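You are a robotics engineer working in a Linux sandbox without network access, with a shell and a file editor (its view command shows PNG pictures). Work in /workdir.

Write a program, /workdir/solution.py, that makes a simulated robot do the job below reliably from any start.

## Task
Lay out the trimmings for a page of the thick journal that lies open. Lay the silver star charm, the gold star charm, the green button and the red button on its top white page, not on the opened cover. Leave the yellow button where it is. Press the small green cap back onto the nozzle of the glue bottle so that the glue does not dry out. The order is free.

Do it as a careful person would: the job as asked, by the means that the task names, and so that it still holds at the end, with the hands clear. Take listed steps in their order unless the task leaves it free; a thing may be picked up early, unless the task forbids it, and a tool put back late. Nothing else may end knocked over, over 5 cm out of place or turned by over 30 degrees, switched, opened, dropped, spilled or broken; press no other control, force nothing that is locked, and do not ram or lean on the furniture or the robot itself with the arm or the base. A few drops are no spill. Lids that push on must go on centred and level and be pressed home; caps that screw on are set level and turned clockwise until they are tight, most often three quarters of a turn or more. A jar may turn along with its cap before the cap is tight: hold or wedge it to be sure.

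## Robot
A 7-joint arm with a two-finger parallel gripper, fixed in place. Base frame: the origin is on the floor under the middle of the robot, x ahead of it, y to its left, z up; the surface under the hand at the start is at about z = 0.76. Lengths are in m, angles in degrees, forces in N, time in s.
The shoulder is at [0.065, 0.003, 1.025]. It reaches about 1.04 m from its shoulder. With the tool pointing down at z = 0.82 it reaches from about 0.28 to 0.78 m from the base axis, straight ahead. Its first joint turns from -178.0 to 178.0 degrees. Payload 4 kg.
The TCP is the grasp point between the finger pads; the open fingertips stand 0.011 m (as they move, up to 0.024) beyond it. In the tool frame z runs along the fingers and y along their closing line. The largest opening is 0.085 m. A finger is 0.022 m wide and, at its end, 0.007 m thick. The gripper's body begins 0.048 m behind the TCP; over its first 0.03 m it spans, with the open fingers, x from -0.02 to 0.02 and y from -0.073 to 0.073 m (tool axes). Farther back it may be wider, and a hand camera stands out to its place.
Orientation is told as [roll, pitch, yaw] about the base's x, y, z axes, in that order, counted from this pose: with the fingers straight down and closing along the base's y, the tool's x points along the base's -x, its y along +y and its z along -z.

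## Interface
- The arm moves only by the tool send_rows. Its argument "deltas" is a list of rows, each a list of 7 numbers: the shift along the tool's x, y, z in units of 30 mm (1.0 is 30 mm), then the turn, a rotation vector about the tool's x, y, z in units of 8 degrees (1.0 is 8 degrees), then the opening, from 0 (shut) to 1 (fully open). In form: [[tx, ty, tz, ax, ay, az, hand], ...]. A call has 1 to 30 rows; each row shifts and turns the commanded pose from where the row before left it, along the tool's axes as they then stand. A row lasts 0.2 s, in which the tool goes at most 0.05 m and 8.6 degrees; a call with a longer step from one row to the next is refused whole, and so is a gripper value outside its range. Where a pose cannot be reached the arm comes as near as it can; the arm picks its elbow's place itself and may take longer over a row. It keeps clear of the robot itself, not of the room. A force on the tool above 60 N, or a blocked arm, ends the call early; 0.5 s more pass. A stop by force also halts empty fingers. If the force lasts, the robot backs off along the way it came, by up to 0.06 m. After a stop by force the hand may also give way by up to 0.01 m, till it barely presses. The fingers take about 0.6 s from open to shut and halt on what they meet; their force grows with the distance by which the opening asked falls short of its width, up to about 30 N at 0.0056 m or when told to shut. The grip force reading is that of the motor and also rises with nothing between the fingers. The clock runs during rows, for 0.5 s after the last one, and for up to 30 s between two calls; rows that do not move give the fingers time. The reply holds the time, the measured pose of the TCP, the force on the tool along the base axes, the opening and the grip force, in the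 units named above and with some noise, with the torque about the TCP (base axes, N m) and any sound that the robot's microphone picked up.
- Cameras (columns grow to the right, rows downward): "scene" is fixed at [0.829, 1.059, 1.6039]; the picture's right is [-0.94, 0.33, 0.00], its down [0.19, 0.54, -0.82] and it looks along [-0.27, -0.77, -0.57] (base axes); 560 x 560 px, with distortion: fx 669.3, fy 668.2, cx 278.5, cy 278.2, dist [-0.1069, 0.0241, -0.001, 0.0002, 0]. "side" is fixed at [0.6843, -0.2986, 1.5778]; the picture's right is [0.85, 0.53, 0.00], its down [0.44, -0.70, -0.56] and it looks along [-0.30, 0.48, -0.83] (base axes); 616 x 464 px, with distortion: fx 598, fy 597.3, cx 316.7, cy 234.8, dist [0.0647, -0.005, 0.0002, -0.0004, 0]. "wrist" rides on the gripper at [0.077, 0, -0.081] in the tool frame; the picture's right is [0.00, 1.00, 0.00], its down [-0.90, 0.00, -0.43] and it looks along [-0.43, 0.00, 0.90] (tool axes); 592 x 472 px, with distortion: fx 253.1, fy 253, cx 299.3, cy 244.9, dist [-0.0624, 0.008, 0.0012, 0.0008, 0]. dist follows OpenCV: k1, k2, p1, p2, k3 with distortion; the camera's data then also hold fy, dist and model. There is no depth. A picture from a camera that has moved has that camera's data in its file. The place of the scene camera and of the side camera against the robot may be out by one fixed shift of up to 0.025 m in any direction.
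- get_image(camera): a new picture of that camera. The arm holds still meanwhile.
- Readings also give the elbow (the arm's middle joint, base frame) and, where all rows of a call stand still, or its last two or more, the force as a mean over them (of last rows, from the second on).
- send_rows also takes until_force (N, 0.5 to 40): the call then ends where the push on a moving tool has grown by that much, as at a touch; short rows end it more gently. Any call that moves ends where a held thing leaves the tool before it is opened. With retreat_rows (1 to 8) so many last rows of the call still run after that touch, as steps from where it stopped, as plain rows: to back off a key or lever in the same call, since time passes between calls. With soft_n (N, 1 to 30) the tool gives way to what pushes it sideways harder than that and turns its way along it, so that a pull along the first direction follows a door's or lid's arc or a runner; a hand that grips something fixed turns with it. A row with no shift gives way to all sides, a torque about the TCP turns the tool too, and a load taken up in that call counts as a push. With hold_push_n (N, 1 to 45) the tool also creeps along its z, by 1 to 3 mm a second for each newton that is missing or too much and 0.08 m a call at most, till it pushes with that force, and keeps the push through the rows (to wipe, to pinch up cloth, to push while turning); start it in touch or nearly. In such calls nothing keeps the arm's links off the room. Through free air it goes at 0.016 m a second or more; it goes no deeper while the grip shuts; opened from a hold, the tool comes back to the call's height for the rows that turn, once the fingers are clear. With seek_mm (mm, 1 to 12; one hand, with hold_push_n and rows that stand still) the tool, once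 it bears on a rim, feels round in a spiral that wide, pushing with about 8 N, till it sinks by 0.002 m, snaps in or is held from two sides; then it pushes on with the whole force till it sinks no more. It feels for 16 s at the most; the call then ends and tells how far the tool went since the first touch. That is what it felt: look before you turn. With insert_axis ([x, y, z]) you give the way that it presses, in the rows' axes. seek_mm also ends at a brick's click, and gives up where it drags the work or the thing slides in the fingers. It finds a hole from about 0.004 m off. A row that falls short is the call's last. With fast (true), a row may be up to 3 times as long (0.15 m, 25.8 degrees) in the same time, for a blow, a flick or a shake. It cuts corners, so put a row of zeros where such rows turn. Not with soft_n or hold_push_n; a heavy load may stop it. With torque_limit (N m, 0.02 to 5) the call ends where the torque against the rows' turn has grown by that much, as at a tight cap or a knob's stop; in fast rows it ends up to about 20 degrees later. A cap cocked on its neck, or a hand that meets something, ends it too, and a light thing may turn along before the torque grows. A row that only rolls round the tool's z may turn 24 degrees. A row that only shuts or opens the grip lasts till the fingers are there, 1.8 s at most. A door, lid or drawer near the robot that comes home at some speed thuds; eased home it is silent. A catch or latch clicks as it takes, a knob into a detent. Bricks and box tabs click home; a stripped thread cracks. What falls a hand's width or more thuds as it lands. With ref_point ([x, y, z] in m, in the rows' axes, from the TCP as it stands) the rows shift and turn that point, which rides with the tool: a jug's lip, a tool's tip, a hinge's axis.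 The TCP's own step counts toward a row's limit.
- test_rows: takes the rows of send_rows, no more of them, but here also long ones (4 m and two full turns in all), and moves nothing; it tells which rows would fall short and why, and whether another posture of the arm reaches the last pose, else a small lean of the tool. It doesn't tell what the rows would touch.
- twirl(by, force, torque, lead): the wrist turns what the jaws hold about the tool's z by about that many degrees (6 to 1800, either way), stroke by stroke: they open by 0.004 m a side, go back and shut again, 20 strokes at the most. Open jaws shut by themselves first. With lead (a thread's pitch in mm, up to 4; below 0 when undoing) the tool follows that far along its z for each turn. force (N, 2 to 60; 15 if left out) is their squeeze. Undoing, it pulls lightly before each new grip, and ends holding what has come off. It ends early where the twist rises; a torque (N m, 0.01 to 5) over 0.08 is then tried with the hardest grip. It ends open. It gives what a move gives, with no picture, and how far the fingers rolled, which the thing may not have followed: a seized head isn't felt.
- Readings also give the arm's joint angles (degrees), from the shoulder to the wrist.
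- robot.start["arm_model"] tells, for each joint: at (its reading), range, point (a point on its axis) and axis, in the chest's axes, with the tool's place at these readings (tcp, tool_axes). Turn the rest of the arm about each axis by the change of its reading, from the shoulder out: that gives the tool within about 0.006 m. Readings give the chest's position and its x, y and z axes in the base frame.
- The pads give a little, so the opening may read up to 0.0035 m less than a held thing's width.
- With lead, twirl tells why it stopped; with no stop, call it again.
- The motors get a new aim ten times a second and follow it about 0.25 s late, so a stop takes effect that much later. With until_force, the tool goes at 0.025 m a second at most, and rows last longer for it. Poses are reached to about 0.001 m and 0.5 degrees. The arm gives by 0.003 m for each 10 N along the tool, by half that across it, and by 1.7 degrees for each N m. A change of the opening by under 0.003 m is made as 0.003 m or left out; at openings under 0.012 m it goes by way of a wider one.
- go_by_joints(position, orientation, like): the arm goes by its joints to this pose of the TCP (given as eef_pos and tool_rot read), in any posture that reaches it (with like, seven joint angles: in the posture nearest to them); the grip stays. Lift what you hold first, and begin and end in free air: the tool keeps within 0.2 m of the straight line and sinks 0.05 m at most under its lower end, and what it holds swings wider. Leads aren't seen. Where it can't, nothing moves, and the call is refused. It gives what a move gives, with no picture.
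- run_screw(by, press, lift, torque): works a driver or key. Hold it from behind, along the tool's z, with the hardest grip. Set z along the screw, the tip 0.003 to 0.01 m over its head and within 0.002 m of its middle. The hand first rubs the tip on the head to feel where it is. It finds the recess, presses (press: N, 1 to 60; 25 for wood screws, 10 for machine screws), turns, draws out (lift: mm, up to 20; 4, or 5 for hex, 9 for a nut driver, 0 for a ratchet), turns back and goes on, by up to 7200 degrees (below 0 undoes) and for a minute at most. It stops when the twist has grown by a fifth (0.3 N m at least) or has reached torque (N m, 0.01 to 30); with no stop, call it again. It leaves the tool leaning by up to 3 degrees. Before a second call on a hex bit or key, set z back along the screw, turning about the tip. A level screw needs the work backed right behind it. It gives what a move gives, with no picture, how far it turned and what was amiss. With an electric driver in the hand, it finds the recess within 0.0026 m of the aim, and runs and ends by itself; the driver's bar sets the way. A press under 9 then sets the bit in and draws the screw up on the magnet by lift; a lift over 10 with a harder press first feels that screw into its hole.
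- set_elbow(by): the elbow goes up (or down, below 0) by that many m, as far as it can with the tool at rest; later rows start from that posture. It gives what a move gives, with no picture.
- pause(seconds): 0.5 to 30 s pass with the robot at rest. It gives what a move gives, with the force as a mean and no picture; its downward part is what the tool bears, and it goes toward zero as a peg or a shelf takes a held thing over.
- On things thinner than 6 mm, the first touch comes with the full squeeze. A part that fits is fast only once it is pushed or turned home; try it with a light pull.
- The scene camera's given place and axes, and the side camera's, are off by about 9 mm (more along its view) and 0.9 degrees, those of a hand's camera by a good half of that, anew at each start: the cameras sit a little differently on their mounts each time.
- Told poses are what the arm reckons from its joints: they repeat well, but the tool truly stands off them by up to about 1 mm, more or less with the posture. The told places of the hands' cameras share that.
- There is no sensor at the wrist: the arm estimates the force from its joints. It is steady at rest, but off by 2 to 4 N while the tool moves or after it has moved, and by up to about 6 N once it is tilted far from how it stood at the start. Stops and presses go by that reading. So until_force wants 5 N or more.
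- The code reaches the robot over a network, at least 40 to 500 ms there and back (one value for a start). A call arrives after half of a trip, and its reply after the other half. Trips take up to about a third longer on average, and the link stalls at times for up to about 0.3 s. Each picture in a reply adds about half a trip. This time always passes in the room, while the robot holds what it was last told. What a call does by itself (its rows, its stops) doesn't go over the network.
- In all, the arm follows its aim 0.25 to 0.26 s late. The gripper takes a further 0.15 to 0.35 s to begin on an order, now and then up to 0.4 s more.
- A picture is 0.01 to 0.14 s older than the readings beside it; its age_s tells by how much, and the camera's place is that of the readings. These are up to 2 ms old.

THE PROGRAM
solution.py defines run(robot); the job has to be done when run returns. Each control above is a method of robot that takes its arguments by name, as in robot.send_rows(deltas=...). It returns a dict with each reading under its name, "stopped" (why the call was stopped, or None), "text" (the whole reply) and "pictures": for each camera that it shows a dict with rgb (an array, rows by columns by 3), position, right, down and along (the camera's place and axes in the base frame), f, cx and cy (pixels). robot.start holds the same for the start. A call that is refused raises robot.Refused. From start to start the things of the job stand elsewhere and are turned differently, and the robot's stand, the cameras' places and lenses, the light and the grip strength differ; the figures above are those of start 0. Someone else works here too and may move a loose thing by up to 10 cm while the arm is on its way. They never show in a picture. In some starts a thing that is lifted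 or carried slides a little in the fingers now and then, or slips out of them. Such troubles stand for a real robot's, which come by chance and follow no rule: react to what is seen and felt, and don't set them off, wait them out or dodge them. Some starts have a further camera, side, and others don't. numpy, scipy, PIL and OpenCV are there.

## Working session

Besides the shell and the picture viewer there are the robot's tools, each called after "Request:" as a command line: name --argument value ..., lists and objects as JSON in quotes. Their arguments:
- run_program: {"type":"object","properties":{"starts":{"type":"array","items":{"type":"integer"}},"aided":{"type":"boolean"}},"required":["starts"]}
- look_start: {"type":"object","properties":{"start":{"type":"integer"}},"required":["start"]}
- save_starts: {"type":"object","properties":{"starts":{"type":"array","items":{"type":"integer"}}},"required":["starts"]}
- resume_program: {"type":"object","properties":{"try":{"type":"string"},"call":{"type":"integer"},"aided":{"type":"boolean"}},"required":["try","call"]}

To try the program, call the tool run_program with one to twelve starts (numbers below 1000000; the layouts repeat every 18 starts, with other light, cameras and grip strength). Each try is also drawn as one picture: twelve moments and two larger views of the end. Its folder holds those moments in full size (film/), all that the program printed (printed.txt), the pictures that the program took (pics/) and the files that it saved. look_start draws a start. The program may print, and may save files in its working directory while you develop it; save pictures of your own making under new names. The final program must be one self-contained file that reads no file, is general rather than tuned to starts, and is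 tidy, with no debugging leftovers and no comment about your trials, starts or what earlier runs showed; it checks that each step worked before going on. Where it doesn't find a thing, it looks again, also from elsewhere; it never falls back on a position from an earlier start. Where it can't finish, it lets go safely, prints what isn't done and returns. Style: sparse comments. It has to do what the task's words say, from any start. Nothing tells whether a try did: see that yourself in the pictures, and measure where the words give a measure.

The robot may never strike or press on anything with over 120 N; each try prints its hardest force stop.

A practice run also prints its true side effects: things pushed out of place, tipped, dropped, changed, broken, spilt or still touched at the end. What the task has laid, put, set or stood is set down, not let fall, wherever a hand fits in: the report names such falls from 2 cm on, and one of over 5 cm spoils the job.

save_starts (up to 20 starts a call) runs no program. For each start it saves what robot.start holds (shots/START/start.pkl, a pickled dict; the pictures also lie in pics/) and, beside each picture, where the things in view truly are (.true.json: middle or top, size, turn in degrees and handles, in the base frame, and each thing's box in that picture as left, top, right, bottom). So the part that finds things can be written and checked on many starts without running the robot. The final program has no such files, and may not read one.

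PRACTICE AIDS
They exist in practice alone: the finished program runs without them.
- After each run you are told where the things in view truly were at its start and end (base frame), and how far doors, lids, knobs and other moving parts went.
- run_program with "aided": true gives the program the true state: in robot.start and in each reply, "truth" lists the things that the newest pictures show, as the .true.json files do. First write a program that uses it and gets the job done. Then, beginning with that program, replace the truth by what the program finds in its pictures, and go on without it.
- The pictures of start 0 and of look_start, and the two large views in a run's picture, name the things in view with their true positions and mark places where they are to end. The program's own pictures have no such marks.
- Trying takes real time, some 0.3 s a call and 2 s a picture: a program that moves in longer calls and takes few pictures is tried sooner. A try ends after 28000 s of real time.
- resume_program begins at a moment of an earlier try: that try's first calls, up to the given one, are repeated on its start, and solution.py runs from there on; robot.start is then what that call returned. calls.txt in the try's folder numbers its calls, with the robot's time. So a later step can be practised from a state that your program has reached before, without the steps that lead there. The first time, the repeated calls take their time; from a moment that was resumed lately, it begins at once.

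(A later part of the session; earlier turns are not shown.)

View /workdir/m_wrist0.png

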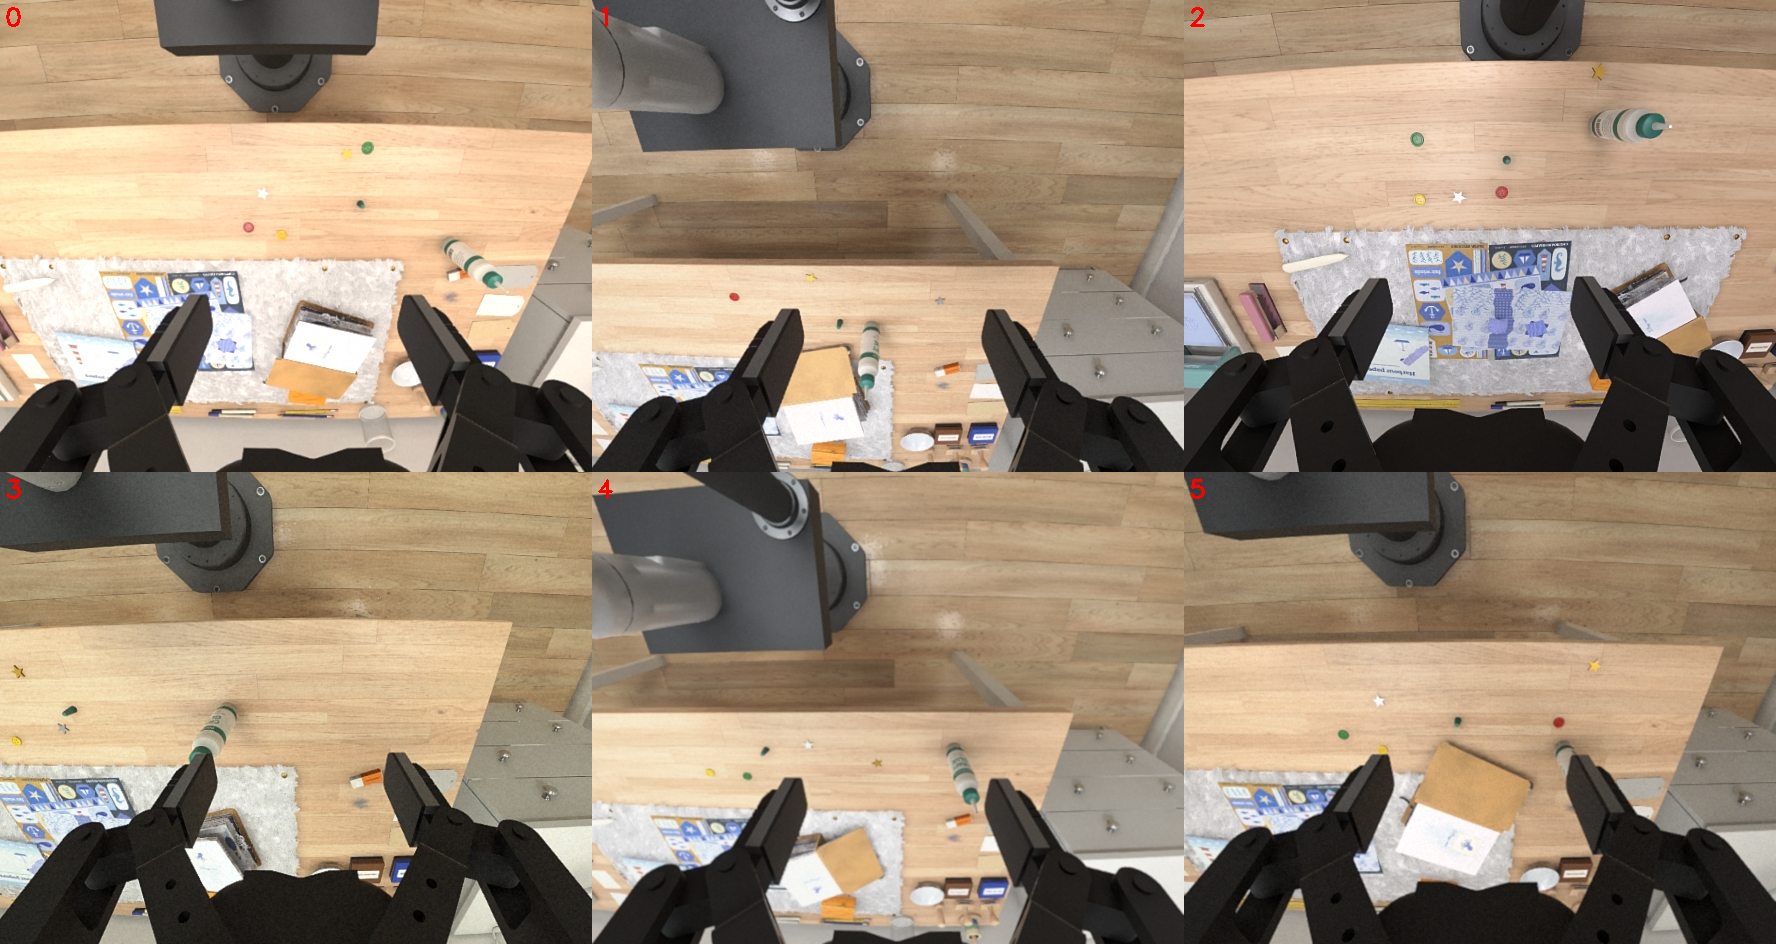

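View /workdir/m_scene0.png

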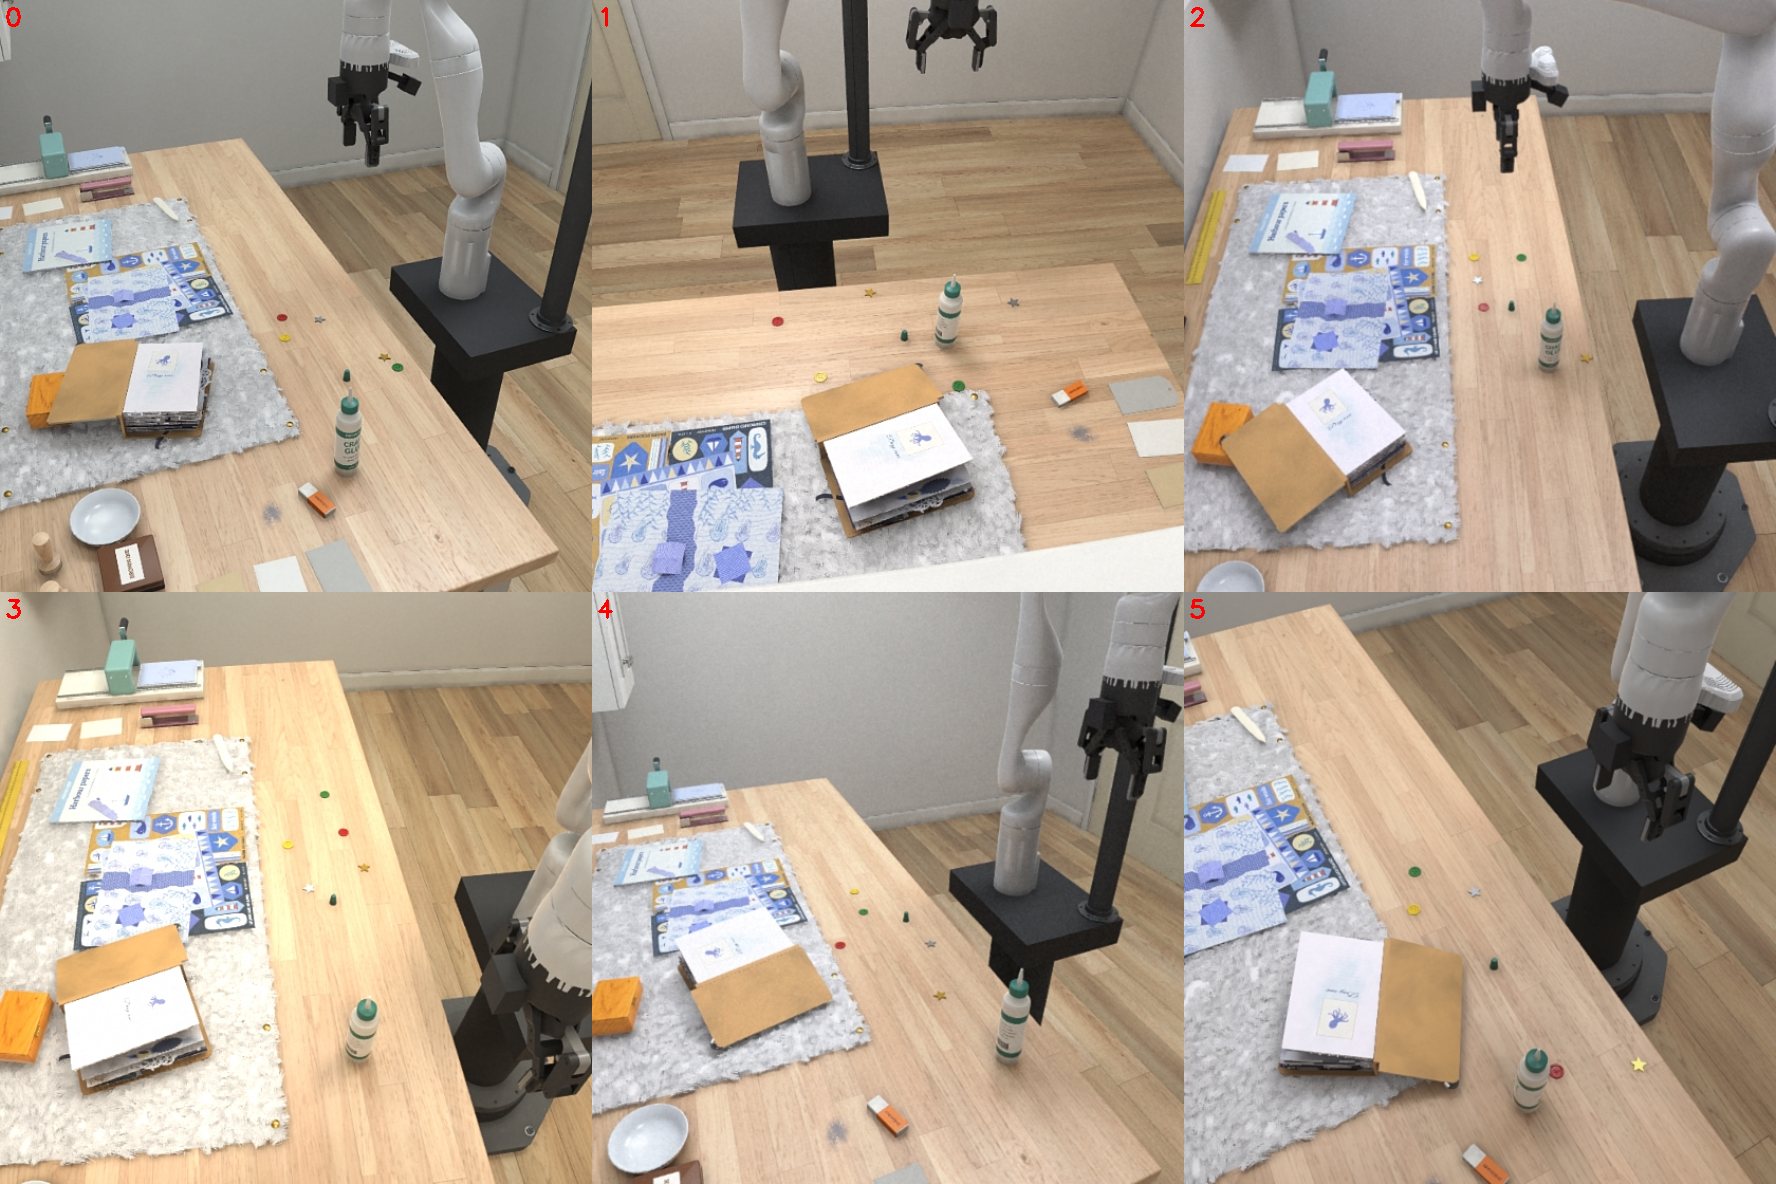

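View /workdir/m_scene1.png

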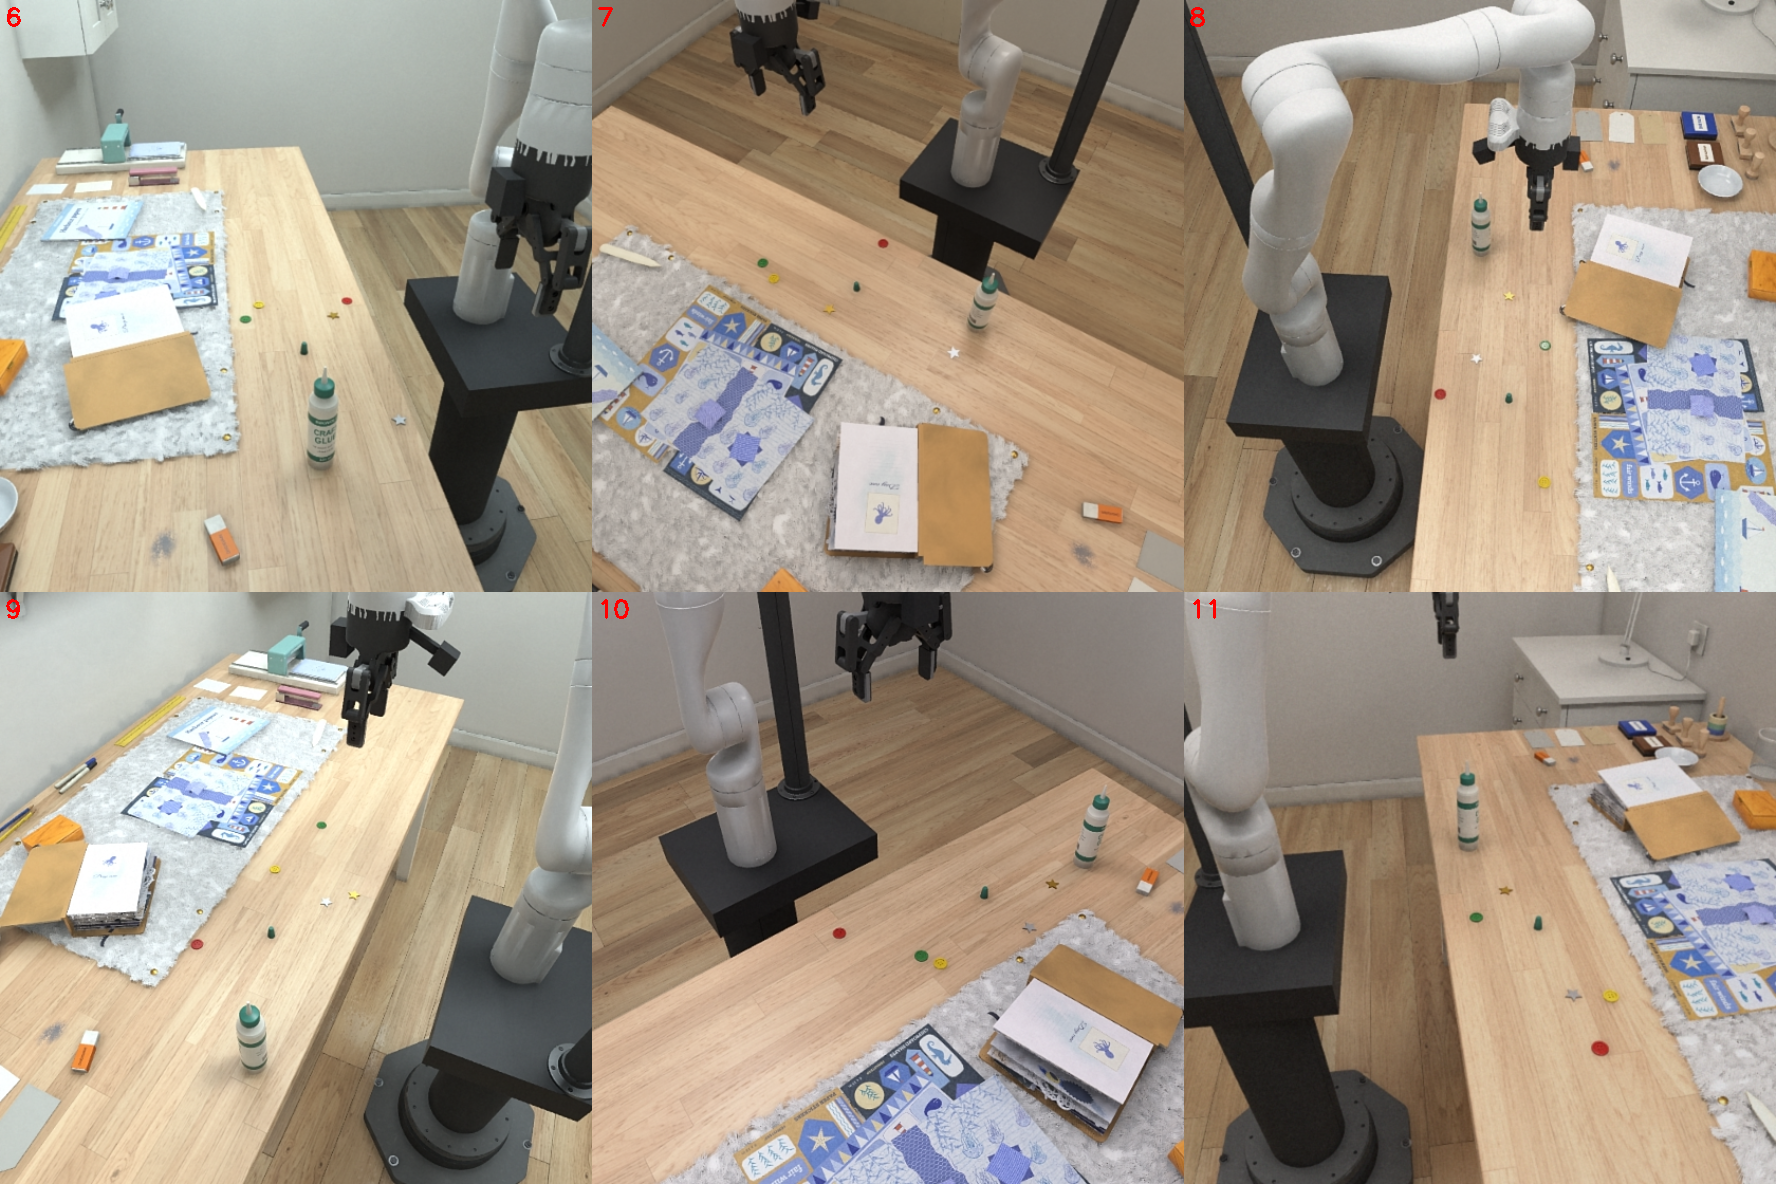

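View /workdir/m_scene2.png

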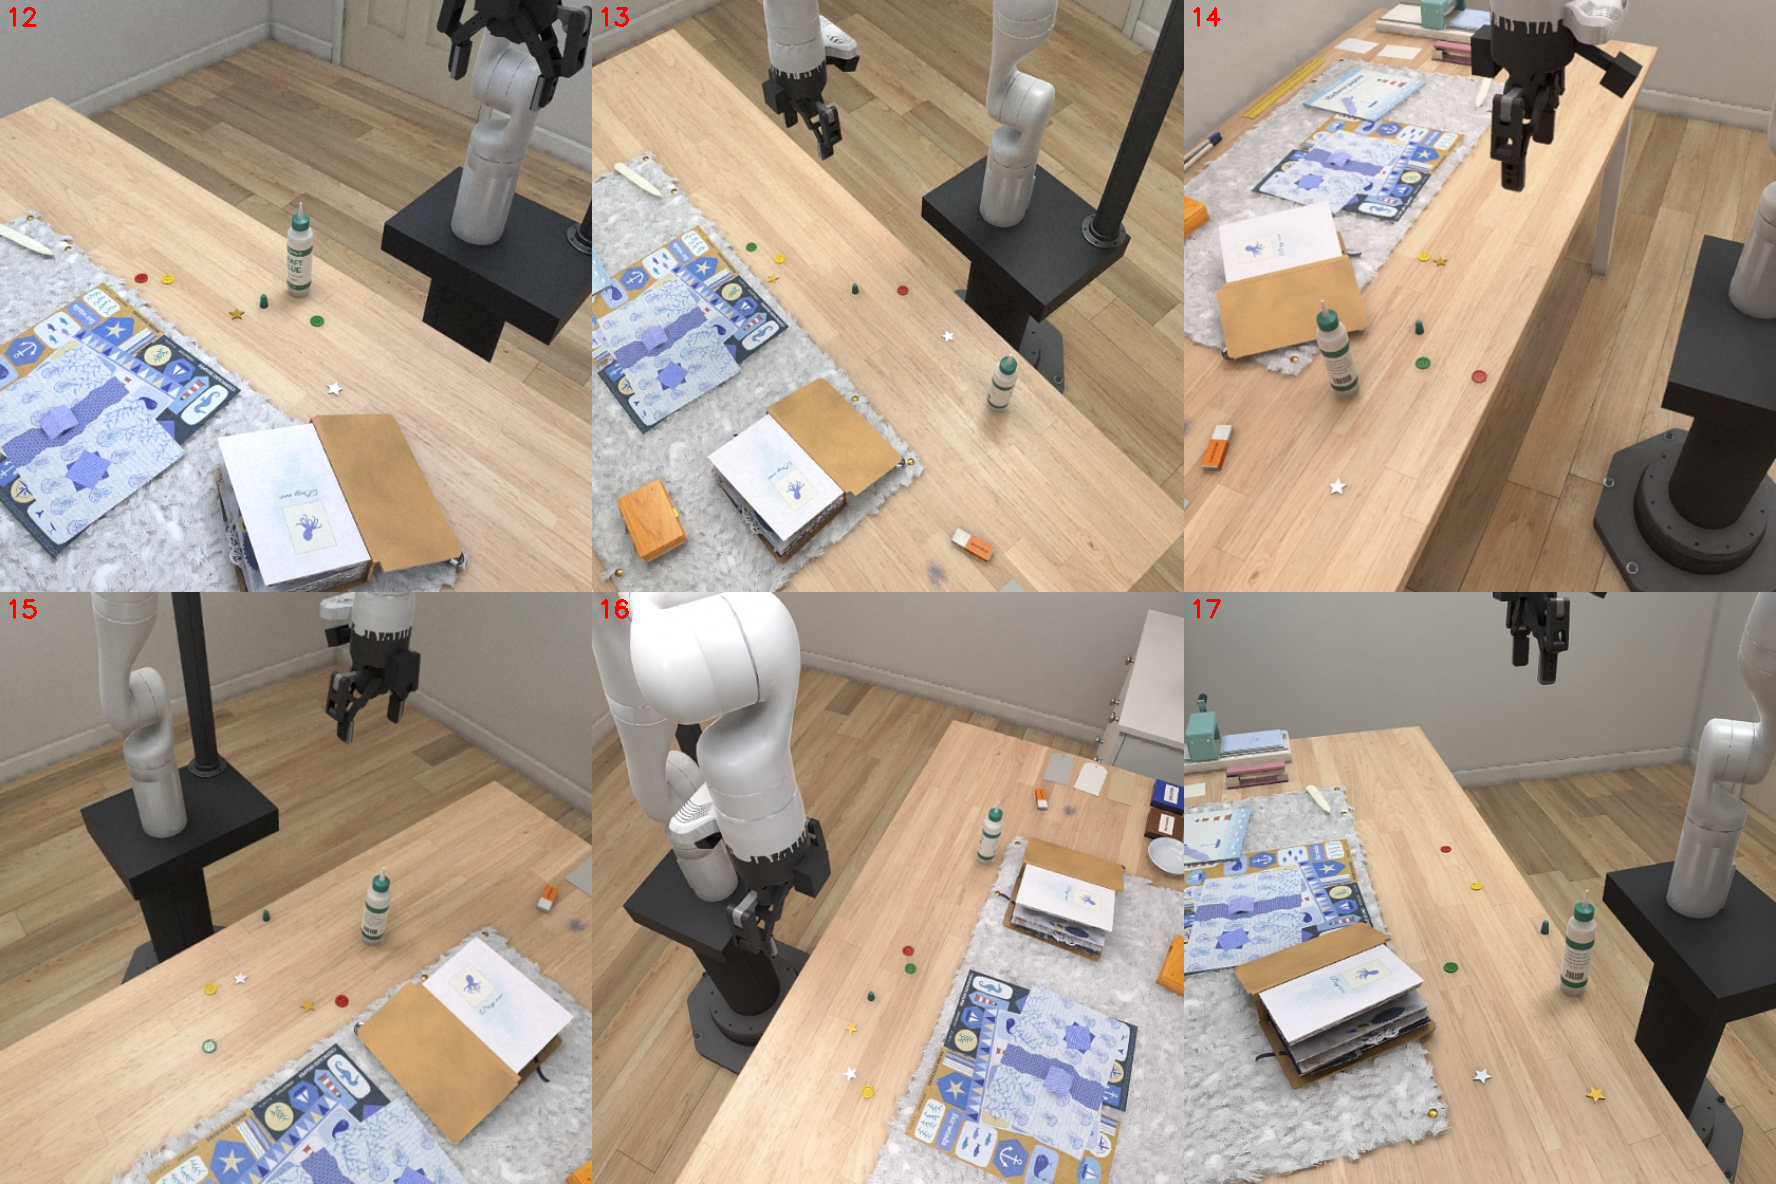

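```bash
mkdir -p /workdir/dev; cd /workdir; cat > dev/base.py <<'E'
import numpy as np, cv2, pickle, time
from scipy.spatial.transform import Rotation as Rot
DOWN=np.diag([-1.,1.,-1.])
def rot(roll=0,pitch=0,yaw=0):
    return Rot.from_euler('xyz',[roll,pitch,yaw],degrees=True).as_matrix()@DOWN
class Arm:
    def __init__(s,robot):
        s.r=robot; s.last=robot.start; s.grip=1.0; s.log=[]
    @property
    def p(s): return np.array(s.last['eef_pos'])
    @property
    def R(s): return rot(*s.last['tool_rot'])
    def rows(s,p,R,grip,step=0.04,turn=8):
        p0,R0=s.p,s.R
        rv=Rot.from_matrix(R0.T@R).as_rotvec()
        n=max(1,int(np.ceil(max(np.linalg.norm(p-p0)/step,np.degrees(np.linalg.norm(rv))/turn))))
        out=[]
        for i in range(n):
            Ri=R0@Rot.from_rotvec(rv*i/n).as_matrix()
            out.append([*(Ri.T@(p-p0)/n/0.03),*(np.degrees(rv)/n/8),grip])
        return [[float(x) for x in r] for r in out]
    def send(s,rows,**k):
        s.last=s.r.send_rows(deltas=rows,**k); return s.last
    def move(s,p,R=None,grip=None,step=0.04,**k):
        if grip is not None: s.grip=grip
        R=s.R if R is None else R
        rows=s.rows(np.array(p,float),R,s.grip,step)
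        for i in range(0,len(rows),30): s.send(rows[i:i+30],**k)
        print('move',np.round(p,4),'err',np.round((s.p-p)*1000,1),s.last['tool_rot'],'F',s.last['force'],'w',s.last['grip_width'],s.last['grasp_force'],'t',s.last['time'],s.last['stopped'])
    def hand(s,g,n=1):
        s.grip=g; s.send([[0,0,0,0,0,0,g]]*n)
        print('hand',g,s.p,s.last['grip_width'],s.last['grasp_force'],s.last['force'],s.last['time'])
    def look(s,cam='wrist',tag=''):
        r=s.r.get_image(camera=cam); r['tag']=tag; s.log.append(r); return r
    def save(s): pickle.dump(s.log,open('log.pkl','wb'))
E
cat dev/base.py > solution.py; cat >> solution.py <<'E'
def run(robot):
    a=Arm(robot)
    T=robot.start['truth']; print(T)
    T=T['things'] if isinstance(T,dict) else T
    a.move([0.45,0.1,1.15],rot())
    print(a.last.keys(), a.last['text'], a.last['pictures'].keys())
    r=a.look(); print(r.keys(), r['text'])
    for p,R in [([0.42,-0.15,1.12],rot(0,15,0)),([0.42,0.3,1.12],rot(0,15,0)),([0.68,0.15,1.05],rot(0,0,0)),([0.68,0.15,1.05],rot(0,0,90)),([0.68,0.15,1.05],rot(0,0,-90)),([0.7,0.15,0.92],rot(0,0,0))]:
        a.move(p,R); a.look()
    a.move([0.5,0.15,1.05],rot())
    for t in T:
        if 'centre' not in t: continue
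        c=np.array(t['centre'])
        top=t['foot_top_z'][1]
        a.move([c[0],c[1],1.0],rot(),grip=0.4)
        a.move([c[0],c[1],top+0.05],rot()); a.look(tag=t['name'])
        a.move([c[0],c[1],1.0],rot())
    a.save()
E
```

```text
(no output)
```

Request:
run_program --starts '[0]' --aided true

```text
start 0: the program ran to its end; ended at 54 s after 43 calls; force stops 0; side effects: none; picture: runs/002_start0/film.png
truly, at the start (base frame, m): star charm middle [0.402, 0.028, 0.761], turned 16.0 degrees; journal's first page top [0.729, 0.163, 0.822], turned 162.0 degrees; button middle [0.469, -0.004, 0.762], turned 71.0 degrees; button middle [0.32, 0.214, 0.762], turned -123.0 degrees; star charm middle [0.329, 0.18, 0.761], turned 136.0 degrees; glue bottle middle [0.504, 0.405, 0.845], turned -77.0 degrees; glue cap middle [0.42, 0.211, 0.771], turned -90.0 degrees; button middle [0.485, 0.061, 0.762], turned -90.0 degrees
truly, at the end (base frame, m): star charm middle [0.402, 0.028, 0.761], turned 16.0 degrees; journal's first page top [0.729, 0.163, 0.822], turned 162.0 degrees; button middle [0.469, -0.004, 0.762], turned 71.0 degrees; button middle [0.32, 0.214, 0.762], turned -123.0 degrees; star charm middle [0.329, 0.18, 0.761], turned 136.0 degrees; glue bottle middle [0.504, 0.405, 0.845], turned -77.0 degrees; button middle [0.485, 0.061, 0.762], turned -90.0 degrees; seahorse chipboard shape middle [0.61, -0.051, 0.775], turned -90.0 degrees; glue cap middle [0.42, 0.211, 0.771], turned -90.0 degrees; lighthouse chipboard shape middle [0.612, -0.08, 0.775], turned -90.0 degrees; sailing boat chipboard shape middle [0.598, -0.117, 0.775], turned -90.0 degrees; first journal insert middle [0.736, 0.162, 0.817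], turned to -0.0 degrees (shut 0.0, open 180.0); second journal insert middle [0.734, 0.16, 0.806], turned to -0.0 degrees (shut 0.0, open 175.0); third journal insert middle [0.731, 0.161, 0.794], turned to -0.0 degrees (shut 0.0, open 160.0); kelp chipboard shape middle [0.6, -0.161, 0.775], turned -90.0 degrees; jellyfish chipboard shape middle [0.705, -0.058, 0.775], turned -90.0 degrees
truly, parts that move: first journal insert turns from 0 (shut) to 180 (open) degrees: -0 at the start, -0 to -0 on the way, -0 at the end; second journal insert turns from 0 (shut) to 175 (open) degrees: -0 at the start, -0 to -0 on the way, -0 at the end; third journal insert turns from 0 (shut) to 160 (open) degrees: -0 at the start, -0 to -0 on the way, -0 at the end; journal cover turns from 0 (shut) to 190 (open) degrees: 185.8 at the start, 185.8 to 185.8 on the way, 185.8 at the end; trinket box lid turns from 0 (shut) to 110 (open) degrees: -0 at the start, -0 to -0 on the way, -0 at the end
move [0.7  0.15 0.92] err [0.  2.2 0.7] [0.3, 0.2, 0.2] F [-0.3, 1.0, 0.8] w 0.0853 0.5 t 15.5 None
move [0.5  0.15 1.05] err [-1.  -0.2 -1.3] [-0.3, -0.5, -0.2] F [0.0, -0.5, -0.8] w 0.0853 0.1 t 17.6 None
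move [0.402 0.028 1.   ] err [-0.5  0.   0.2] [0.2, 0.0, 0.0] F [-0.8, 1.2, 0.2] w 0.0336 0.1 t 19.3 None
move [0.402 0.028 0.813] err [-0.8  0.6 -0.1] [0.0, 0.2, 0.0] F [-1.0, -0.1, 1.6] w 0.0336 0.0 t 21.2 None
move [0.402 0.028 1.   ] err [ 0.4 -0.5  0. ] [0.1, 0.1, 0.0] F [0.8, 0.7, 0.0] w 0.0336 0.1 t 23.2 None
move [ 0.469 -0.004  1.   ] err [ 0.5  0.7 -0.4] [0.2, 0.5, 0.0] F [-1.1, -0.2, 0.5] w 0.0336 0.1 t 24.3 None
move [ 0.469 -0.004  0.814] err [ 1.6 -1.1  0.1] [-0.3, -0.3, 0.0] F [-1.9, -2.1, 0.9] w 0.0336 0.1 t 26.0 None
move [ 0.469 -0.004  1.   ] err [-0.7 -0.4  0.9] [0.0, -0.2, 0.0] F [1.1, -1.6, -0.6] w 0.0336 0.1 t 28.1 None
move [0.32  0.214 1.   ] err [-0.6  0.5 -1.3] [-0.3, -0.3, -0.1] F [1.8, -1.0, -0.9] w 0.0336 0.0 t 30.2 None
move [0.32  0.214 0.814] err [-1.2  0.4  0.5] [0.2, 0.3, -0.1] F [0.0, 0.2, -0.5] w 0.0336 0.0 t 32.1 None
move [0.32  0.214 1.   ] err [-0.3 -0.6  0.7] [0.2, 0.1, 0.0] F [0.0, 0.9, -0.7] w 0.0336 0.0 t 34.0 None
move [0.329 0.18  1.   ] err [ 0.9  0.7 -0.2] [0.1, -0.3, 0.0] F [0.3, 1.7, -0.3] w 0.0336 0.0 t 34.9 None
move [0.329 0.18  0.813] err [-0.7 -1.2 -0.6] [-0.4, 0.5, 0.4] F [-0.6, -1.1, -0.4] w 0.0336 0.1 t 36.8 None
move [0.329 0.18  1.   ] err [-1.1 -0.2  0.9] [0.2, -0.5, -0.1] F [-0.3, -1.0, -0.5] w 0.0336 0.0 t 38.8 None
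move [0.504 0.405 1.   ] err [ -82.6 -106.7   -1.2] [0.0, -0.2, -0.4] F [-1.3, -0.2, -0.7] w 0.0336 0.1 t 40.5 None
move [0.504 0.405 0.98 ] err [ -80.8 -106.2   19.3] [0.0, 0.0, -0.3] F [-0.7, -1.0, 0.5] w 0.0336 0.0 t 41.3 None
move [0.504 0.405 1.   ] err [ -79.4 -105.8   -0.5] [0.5, -0.2, -0.3] F [-0.9, -1.0, -0.8] w 0.0336 0.1 t 42.5 None
move [0.42  0.211 1.   ] err [-0.3 -0.4  1.1] [0.2, -0.2, -0.4] F [2.6, 2.7, -1.6] w 0.0336 0.1 t 43.8 None
move [0.42  0.211 0.831] err [-0.7  0.2 -1.2] [-0.2, 0.1, 0.0] F [-0.2, -0.4, 0.2] w 0.0336 0.1 t 45.5 None
move [0.42  0.211 1.   ] err [ 0.1 -0.7  0.4] [-0.1, 0.0, 0.0] F [-0.2, 1.7, -1.4] w 0.0336 0.0 t 47.6 None
move [0.485 0.061 1.   ] err [ 0.9 -0.3 -0.4] [0.2, 0.1, 0.1] F [-0.2, 0.7, -0.5] w 0.0336 0.1 t 49.5 None
move [0.485 0.061 0.814] err [-0.8  0.2 -0. ] [-0.1, 0.1, 0.1] F [-0.3, 1.1, -0.2] w 0.0336 0.1 t 51.3 None
move [0.485 0.061 1.   ] err [-0.2 -0.3  0.1] [0.0, 0.0, 0.1] F [-0.1, -0.6, -1.9] w 0.0336 0.1 t 53.5 None
```

```bash
cd /workdir; ls -R runs/002_start0 | head -80; head -c 6000 runs/002_start0/printed.txt; cat runs/002_start0/calls.txt | head -60
```

```text
runs/002_start0:
calls.txt
film
film.png
log.pkl
pics
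printed.txt
solution.py

runs/002_start0/film:
00_0s.png
01_8s.png
02_14s.png
03_14s.png
04_19s.png
05_26s.png
06_32s.png
07_39s.png
08_45s.png
09_45s.png
10_51s.png
11_54s.png

runs/002_start0/pics:
000_scene.json
000_scene.png
000_side.json
000_side.png
000_wrist.json
000_wrist.png
002_wrist.json
002_wrist.png
004_wrist.json
004_wrist.png
007_wrist.json
007_wrist.png
009_wrist.json
009_wrist.png
011_wrist.json
011_wrist.png
014_wrist.json
014_wrist.png
016_wrist.json
016_wrist.png
021_wrist.json
021_wrist.png
026_wrist.json
026_wrist.png
031_wrist.json
031_wrist.png
035_wrist.json
035_wrist.png
040_wrist.json
040_wrist.png
045_wrist.json
045_wrist.png
050_wrist.json
050_wrist.png
[{'name': 'star charm', 'centre': [0.402, 0.028, 0.761], 'size': [0.022, 0.023, 0.003], 'yaw': 16.0, 'tilt': 0, 'foot_top_z': [0.76, 0.763]}, {'name': "journal's first page", 'top': [0.729, 0.163, 0.822], 'size': [0.096, 0.15], 'yaw': 162.0}, {'name': 'button', 'centre': [0.469, -0.004, 0.762], 'size': [0.022, 0.021, 0.004], 'yaw': 71.0, 'tilt': 0, 'foot_top_z': [0.76, 0.764]}, {'name': 'button', 'centre': [0.32, 0.214, 0.762], 'size': [0.022, 0.021, 0.004], 'yaw': -123.0, 'tilt': 0, 'foot_top_z': [0.76, 0.764]}, {'name': 'star charm', 'centre': [0.329, 0.18, 0.761], 'size': [0.022, 0.023, 0.003], 'yaw': 136.0, 'tilt': 0, 'foot_top_z': [0.76, 0.763]}, {'name': 'glue bottle', 'centre': [0.504, 0.405, 0.845], 'size': [0.038, 0.038, 0.17], 'yaw': -77.0, 'tilt': 0, 'foot_top_z': [0.76, 0.93]}, {'name': 'glue cap', 'centre': [0.42, 0.211, 0.771], 'size': [0.014, 0.014, 0.021], 'yaw': -90.0, 'tilt': 0, 'foot_top_z': [0.76, 0.781]}, {'name': 'button', 'centre': [0.485, 0.061, 0.762], 'size': [0.022, 0.021, 0.004], 'yaw': -90.0, 'tilt': 0, 'foot_top_z': [0.76, 0.764]}]
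move [0.45 0.1  1.15] err [ 0.8  0.2 -0.5] [0.0, 0.3, -0.2] F [0.0, 0.0, -0.2] w 0.0853 0.1 t 1.2 None
dict_keys(['stopped', 'text', 'time', 'eef_pos', 'tool_rot', 'force', 'moment', 'grip_width', 'grasp_force', 'joint angles', 'elbow', "joints allow a turn about the tool's z of", 'chest position', 'chest axes', 'truth', 'pictures']) time: 1.2
eef_pos: [0.4508, 0.1002, 1.1495]
tool_rot: [0.0, 0.3, -0.2]
force: [0.0, 0.0, -0.2]
moment: [0.02, -0.13, -0.32]
grip_width: 0.0853
grasp_force: 0.1
joint angles: [143.4, -27.5, 97.3, 74.8, 27.6, 100.4, 139.9]
elbow: [0.2192, -0.1019, 1.4009]
joints allow a turn about the tool's z of: [340.0, -50.0]
chest position: [-0.0002, 0.0001, 1.0248]
chest axes: [[1.0, 0.0, -0.0001], [0.0, 1.0, 0.0], [0.0001, 0.0, 1.0]] dict_keys([])
dict_keys(['stopped', 'text', 'taken', 'truth', 'pictures', 'tag']) taken
move [ 0.42 -0.15  1.12] err [ 0.1 -0.7  0.9] [0.2, 14.8, 0.2] F [1.6, 0.8, -0.8] w 0.0853 0.0 t 3.6 None
move [0.42 0.3  1.12] err [  1.3 -47.2  -0.4] [0.2, 14.6, -0.3] F [-0.9, -1.3, -0.6] w 0.0853 0.1 t 7.5 None
move [0.68 0.15 1.05] err [-76.3  29.3  18.3] [0.3, 4.2, 0.1] F [-0.8, 1.8, 1.1] w 0.0853 0.0 t 10.2 None
move [0.68 0.15 1.05] err [-65.6  22.9  15.1] [0.9, 3.1, 15.1] F [-1.4, -1.1, -2.2] w 0.0853 0.0 t 11.7 None
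move [0.68 0.15 1.05] err [-44.   12.8  10.3] [0.1, 2.4, -19.2] F [-0.4, 0.6, -0.5] w 0.0853 0.0 t 13.7 None
move [0.7  0.15 0.92] err [0.  2.2 0.7] [0.3, 0.2, 0.2] F [-0.3, 1.0, 0.8] w 0.0853 0.5 t 15.5 None
move [0.5  0.15 1.05] err [-1.  -0.2 -1.3] [-0.3, -0.5, -0.2] F [0.0, -0.5, -0.8] w 0.0853 0.1 t 17.6 None
move [0.402 0.028 1.   ] err [-0.5  0.   0.2] [0.2, 0.0, 0.0] F [-0.8, 1.2, 0.2] w 0.0336 0.1 t 19.3 None
move [0.402 0.028 0.813] err [-0.8  0.6 -0.1] [0.0, 0.2, 0.0] F [-1.0, -0.1, 1.6] w 0.0336 0.0 t 21.2 None
move [0.402 0.028 1.   ] err [ 0.4 -0.5  0. ] [0.1, 0.1, 0.0] F [0.8, 0.7, 0.0] w 0.0336 0.1 t 23.2 None
move [ 0.469 -0.004  1.   ] err [ 0.5  0.7 -0.4] [0.2, 0.5, 0.0] F [-1.1, -0.2, 0.5] w 0.0336 0.1 t 24.3 None
move [ 0.469 -0.004  0.814] err [ 1.6 -1.1  0.1] [-0.3, -0.3, 0.0] F [-1.9, -2.1, 0.9] w 0.0336 0.1 t 26.0 None
move [ 0.469 -0.004  1.   ] err [-0.7 -0.4  0.9] [0.0, -0.2, 0.0] F [1.1, -1.6, -0.6] w 0.0336 0.1 t 28.1 None
move [0.32  0.214 1.   ] err [-0.6  0.5 -1.3] [-0.3, -0.3, -0.1] F [1.8, -1.0, -0.9] w 0.0336 0.0 t 30.2 None
move [0.32  0.214 0.814] err [-1.2  0.4  0.5] [0.2, 0.3, -0.1] F [0.0, 0.2, -0.5] w 0.0336 0.0 t 32.1 None
move [0.32  0.214 1.   ] err [-0.3 -0.6  0.7] [0.2, 0.1, 0.0] F [0.0, 0.9, -0.7] w 0.0336 0.0 t 34.0 None
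move [0.329 0.18  1.   ] err [ 0.9  0.7 -0.2] [0.1, -0.3, 0.0] F [0.3, 1.7, -0.3] w 0.0336 0.0 t 34.9 None
move [0.329 0.18  0.813] err [-0.7 -1.2 -0.6] [-0.4, 0.5, 0.4] F [-0.6, -1.1, -0.4] w 0.0336 0.1 t 36.8 None
move [0.329 0.18  1.   ] err [-1.1 -0.2  0.9] [0.2, -0.5, -0.1] F [-0.3, -1.0, -0.5] w 0.0336 0.0 t 38.8 None
move [0.504 0.405 1.   ] err [ -82.6 -106.7   -1.2] [0.0, -0.2, -0.4] F [-1.3, -0.2, -0.7] w 0.0336 0.1 t 40.5 None
move [0.504 0.405 0.98 ] err [ -80.8 -106.2   19.3] [0.0, 0.0, -0.3] F [-0.7, -1.0, 0.5] w 0.0336 0.0 t 41.3 None
move [0.504 0.405 1.   ] err [ -79.4 -105.8   -0.5] [0.5, -0.2, -0.3] F [-0.9, -1.0, -0.8] w 0.0336 0.1 t 42.5 None
move [0.42  0.211 1.   ] err [-0.3 -0.4  1.1] [0.2, -0.2, -0.4] F [2.6, 2.7, -1.6] w 0.0336 0.1 t 43.8 None
move [0.42  0.211 0.831] err [-0.7  0.2 -1.2] [-0.2, 0.1, 0.0] F [-0.2, -0.4, 0.2] w 0.0336 0.1 t 45.5 None
move [0.42  0.211 1.   ] err [ 0.1 -0.7  0.4] [-0.1, 0.0, 0.0] F [-0.2, 1.7, -1.4] w 0.0336 0.0 t 47.6 None
move [0.485 0.061 1.   ] err [ 0.9 -0.3 -0.4] [0.2, 0.1, 0.1] F [-0.2, 0.7, -0.5] w 0.0336 0.1 t 49.5 None
move [0.485 0.061 0.814] err [-0.8  0.2 -0. ] [-0.1, 0.1, 0.1] F [-0.3, 1.1, -0.2] w 0.0336 0.1 t 51.3 None
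move [0.485 0.061 1.   ] err [-0.2 -0.3  0.1] [0.0, 0.0, 0.1] F [-0.1, -0.6, -1.9] w 0.0336 0.1 t 53.5 None
1 1.2 s send_rows
2 1.4 s get_image
3 3.6 s send_rows
4 3.8 s get_image
5 7.5 s send_rows
6 7.7 s get_image
7 10.2 s send_rows
8 10.4 s get_image
9 11.7 s send_rows
10 11.9 s get_image
11 13.7 s send_rows
12 13.9 s get_image
13 15.5 s send_rows
14 15.7 s get_image
15 17.6 s send_rows
16 19.3 s send_rows
17 21.2 s send_rows
18 21.4 s get_image
19 23.2 s send_rows
20 24.3 s send_rows
21 26.0 s send_rows
22 26.2 s get_image
23 28.1 s send_rows
24 30.2 s send_rows
25 32.1 s send_rows
26 32.2 s get_image
27 34.0 s send_rows
28 34.9 s send_rows
29 36.8 s send_rows
30 37.0 s get_image
31 38.8 s send_rows
32 40.5 s send_rows
33 41.3 s send_rows
34 41.5 s get_image
35 42.5 s send_rows
36 43.8 s send_rows
37 45.5 s send_rows
38 45.7 s get_image
39 47.6 s send_rows
40 49.5 s send_rows
41 51.3 s send_rows
42 51.5 s get_image
43 53.5 s send_rows
```

```bash
cd /workdir; cat > dev/mont.py <<'E'
import cv2,sys,numpy as np
def mont(ims,cols,out,labels=None,scale=1):
    h=max(i.shape[0] for i in ims);w=max(i.shape[1] for i in ims)
    rows=(len(ims)+cols-1)//cols
    M=np.zeros((rows*h,cols*w,3),np.uint8)
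    for k,i in enumerate(ims):
        r,c=divmod(k,cols);M[r*h:r*h+i.shape[0],c*w:c*w+i.shape[1]]=i
        if labels: cv2.putText(M,str(labels[k]),(c*w+3,r*h+14),0,0.45,(0,0,255),1)
    if scale!=1: M=cv2.resize(M,None,fx=scale,fy=scale,interpolation=cv2.INTER_AREA if scale<1 else cv2.INTER_CUBIC)
    cv2.imwrite(out,M)
if __name__=='__main__':
    fs=sys.argv[3:]
    mont([cv2.imread(f) for f in fs],int(sys.argv[2]),sys.argv[1],[f.split('/')[-1] for f in fs])
E
P=runs/002_start0/pics; python3 dev/mont.py v.png 3 $P/016_wrist.png $P/021_wrist.png $P/026_wrist.png $P/035_wrist.png $P/045_wrist.png $P/050_wrist.png; python3 -c "
import pickle
L=pickle.load(open('runs/002_start0/log.pkl','rb'))
print({k:v for k,v in L[0].items() if k not in('pictures','truth')})
print({k:v for k,v in L[0]['pictures']['wrist'].items() if k!='rgb'})
for t in L[6]['truth']: print(t)
"
```

```text
{'stopped': None, 'text': 'taken', 'taken': '', 'tag': ''}
{'position': array([0.3736, 0.1013, 1.2307]), 'right': array([ 0.0044,  1.    , -0.0013]), 'down': array([ 0.9036, -0.0034,  0.4284]), 'along': array([ 0.4284, -0.003 , -0.9036]), 'f': 253.1, 'cx': 299.3, 'cy': 244.9, 'fy': 253.0, 'dist': array([-0.0624,  0.008 ,  0.0012,  0.0008,  0.    ]), 'model': 'radial', 'age_s': 0.039}
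{'name': 'star charm', 'centre': [0.402, 0.028, 0.761], 'size': [0.022, 0.023, 0.003], 'yaw': 16.0, 'tilt': 0, 'foot_top_z': [0.76, 0.763]}
{'name': "journal's first page", 'top': [0.729, 0.163, 0.822], 'size': [0.096, 0.15], 'yaw': 162.0}
{'name': 'button', 'centre': [0.469, -0.004, 0.762], 'size': [0.022, 0.021, 0.004], 'yaw': 71.0, 'tilt': 0, 'foot_top_z': [0.76, 0.764]}
{'name': 'button', 'centre': [0.32, 0.214, 0.762], 'size': [0.022, 0.021, 0.004], 'yaw': -123.0, 'tilt': 0, 'foot_top_z': [0.76, 0.764]}
{'name': 'star charm', 'centre': [0.329, 0.18, 0.761], 'size': [0.022, 0.023, 0.003], 'yaw': 136.0, 'tilt': 0, 'foot_top_z': [0.76, 0.763]}
{'name': 'glue bottle', 'centre': [0.504, 0.405, 0.845], 'size': [0.038, 0.038, 0.17], 'yaw': -77.0, 'tilt': 0, 'foot_top_z': [0.76, 0.93]}
{'name': 'first journal insert', 'centre': [0.736, 0.162, 0.817], 'handles': [[0.677, 0.18, 0.819]], 'moves': 'turns', 'axis': [0.3, 0.95, 0.0], 'pivot': [0.793, 0.146, 0.812], 'now': -0.0, 'shut_open': [0.0, 180.0]}
{'name': 'second journal insert', 'centre': [0.734, 0.16, 0.806], 'handles': [[0.675, 0.18, 0.808]], 'moves': 'turns', 'axis': [0.3, 0.95, 0.0], 'pivot': [0.793, 0.146, 0.8], 'now': -0.0, 'shut_open': [0.0, 175.0]}
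{'name': 'third journal insert', 'centre': [0.731, 0.161, 0.794], 'handles': [[0.67, 0.181, 0.796]], 'moves': 'turns', 'axis': [0.3, 0.95, 0.0], 'pivot': [0.793, 0.146, 0.788], 'now': -0.0, 'shut_open': [0.0, 160.0]}
{'name': 'journal', 'centre': [0.735, 0.167, 0.78], 'size': [0.17, 0.224, 0.014], 'yaw': 147.0, 'tilt': 0, 'foot_top_z': [0.773, 0.787]}
{'name': 'journal cover', 'centre': [0.847, 0.123, 0.815], 'handles': [[0.901, 0.105, 0.809]], 'moves': 'turns', 'axis': [0.3, 0.95, 0.0], 'pivot': [0.793, 0.146, 0.824], 'now': 185.8, 'shut_open': [0.0, 190.0]}
{'name': 'trinket box lid', 'centre': [0.923, 0.121, 0.804], 'handles': [[0.888, 0.139, 0.804]], 'moves': 'turns', 'axis': [0.16, 0.99, 0.0], 'pivot': [0.958, 0.116, 0.801], 'now': -0.0, 'shut_open': [0.0, 110.0]}
{'name': 'jellyfish chipboard shape', 'centre': [0.705, -0.058, 0.775], 'size': [0.054, 0.101, 0.001], 'yaw': -90.0, 'tilt': 0, 'foot_top_z': [0.774, 0.775]}
{'name': 'wooden trinket box', 'centre': [0.923, 0.121, 0.787], 'size': [0.1, 0.07, 0.028], 'yaw': -99.0, 'tilt': 0, 'foot_top_z': [0.773, 0.801]}
{'name': 'seahorse chipboard shape', 'centre': [0.61, -0.051, 0.775], 'size': [0.029, 0.071, 0.001], 'yaw': -90.0, 'tilt': 0, 'foot_top_z': [0.774, 0.775]}
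{'name': 'button', 'centre': [0.485, 0.061, 0.762], 'size': [0.022, 0.021, 0.004], 'yaw': -90.0, 'tilt': 0, 'foot_top_z': [0.76, 0.764]}
```

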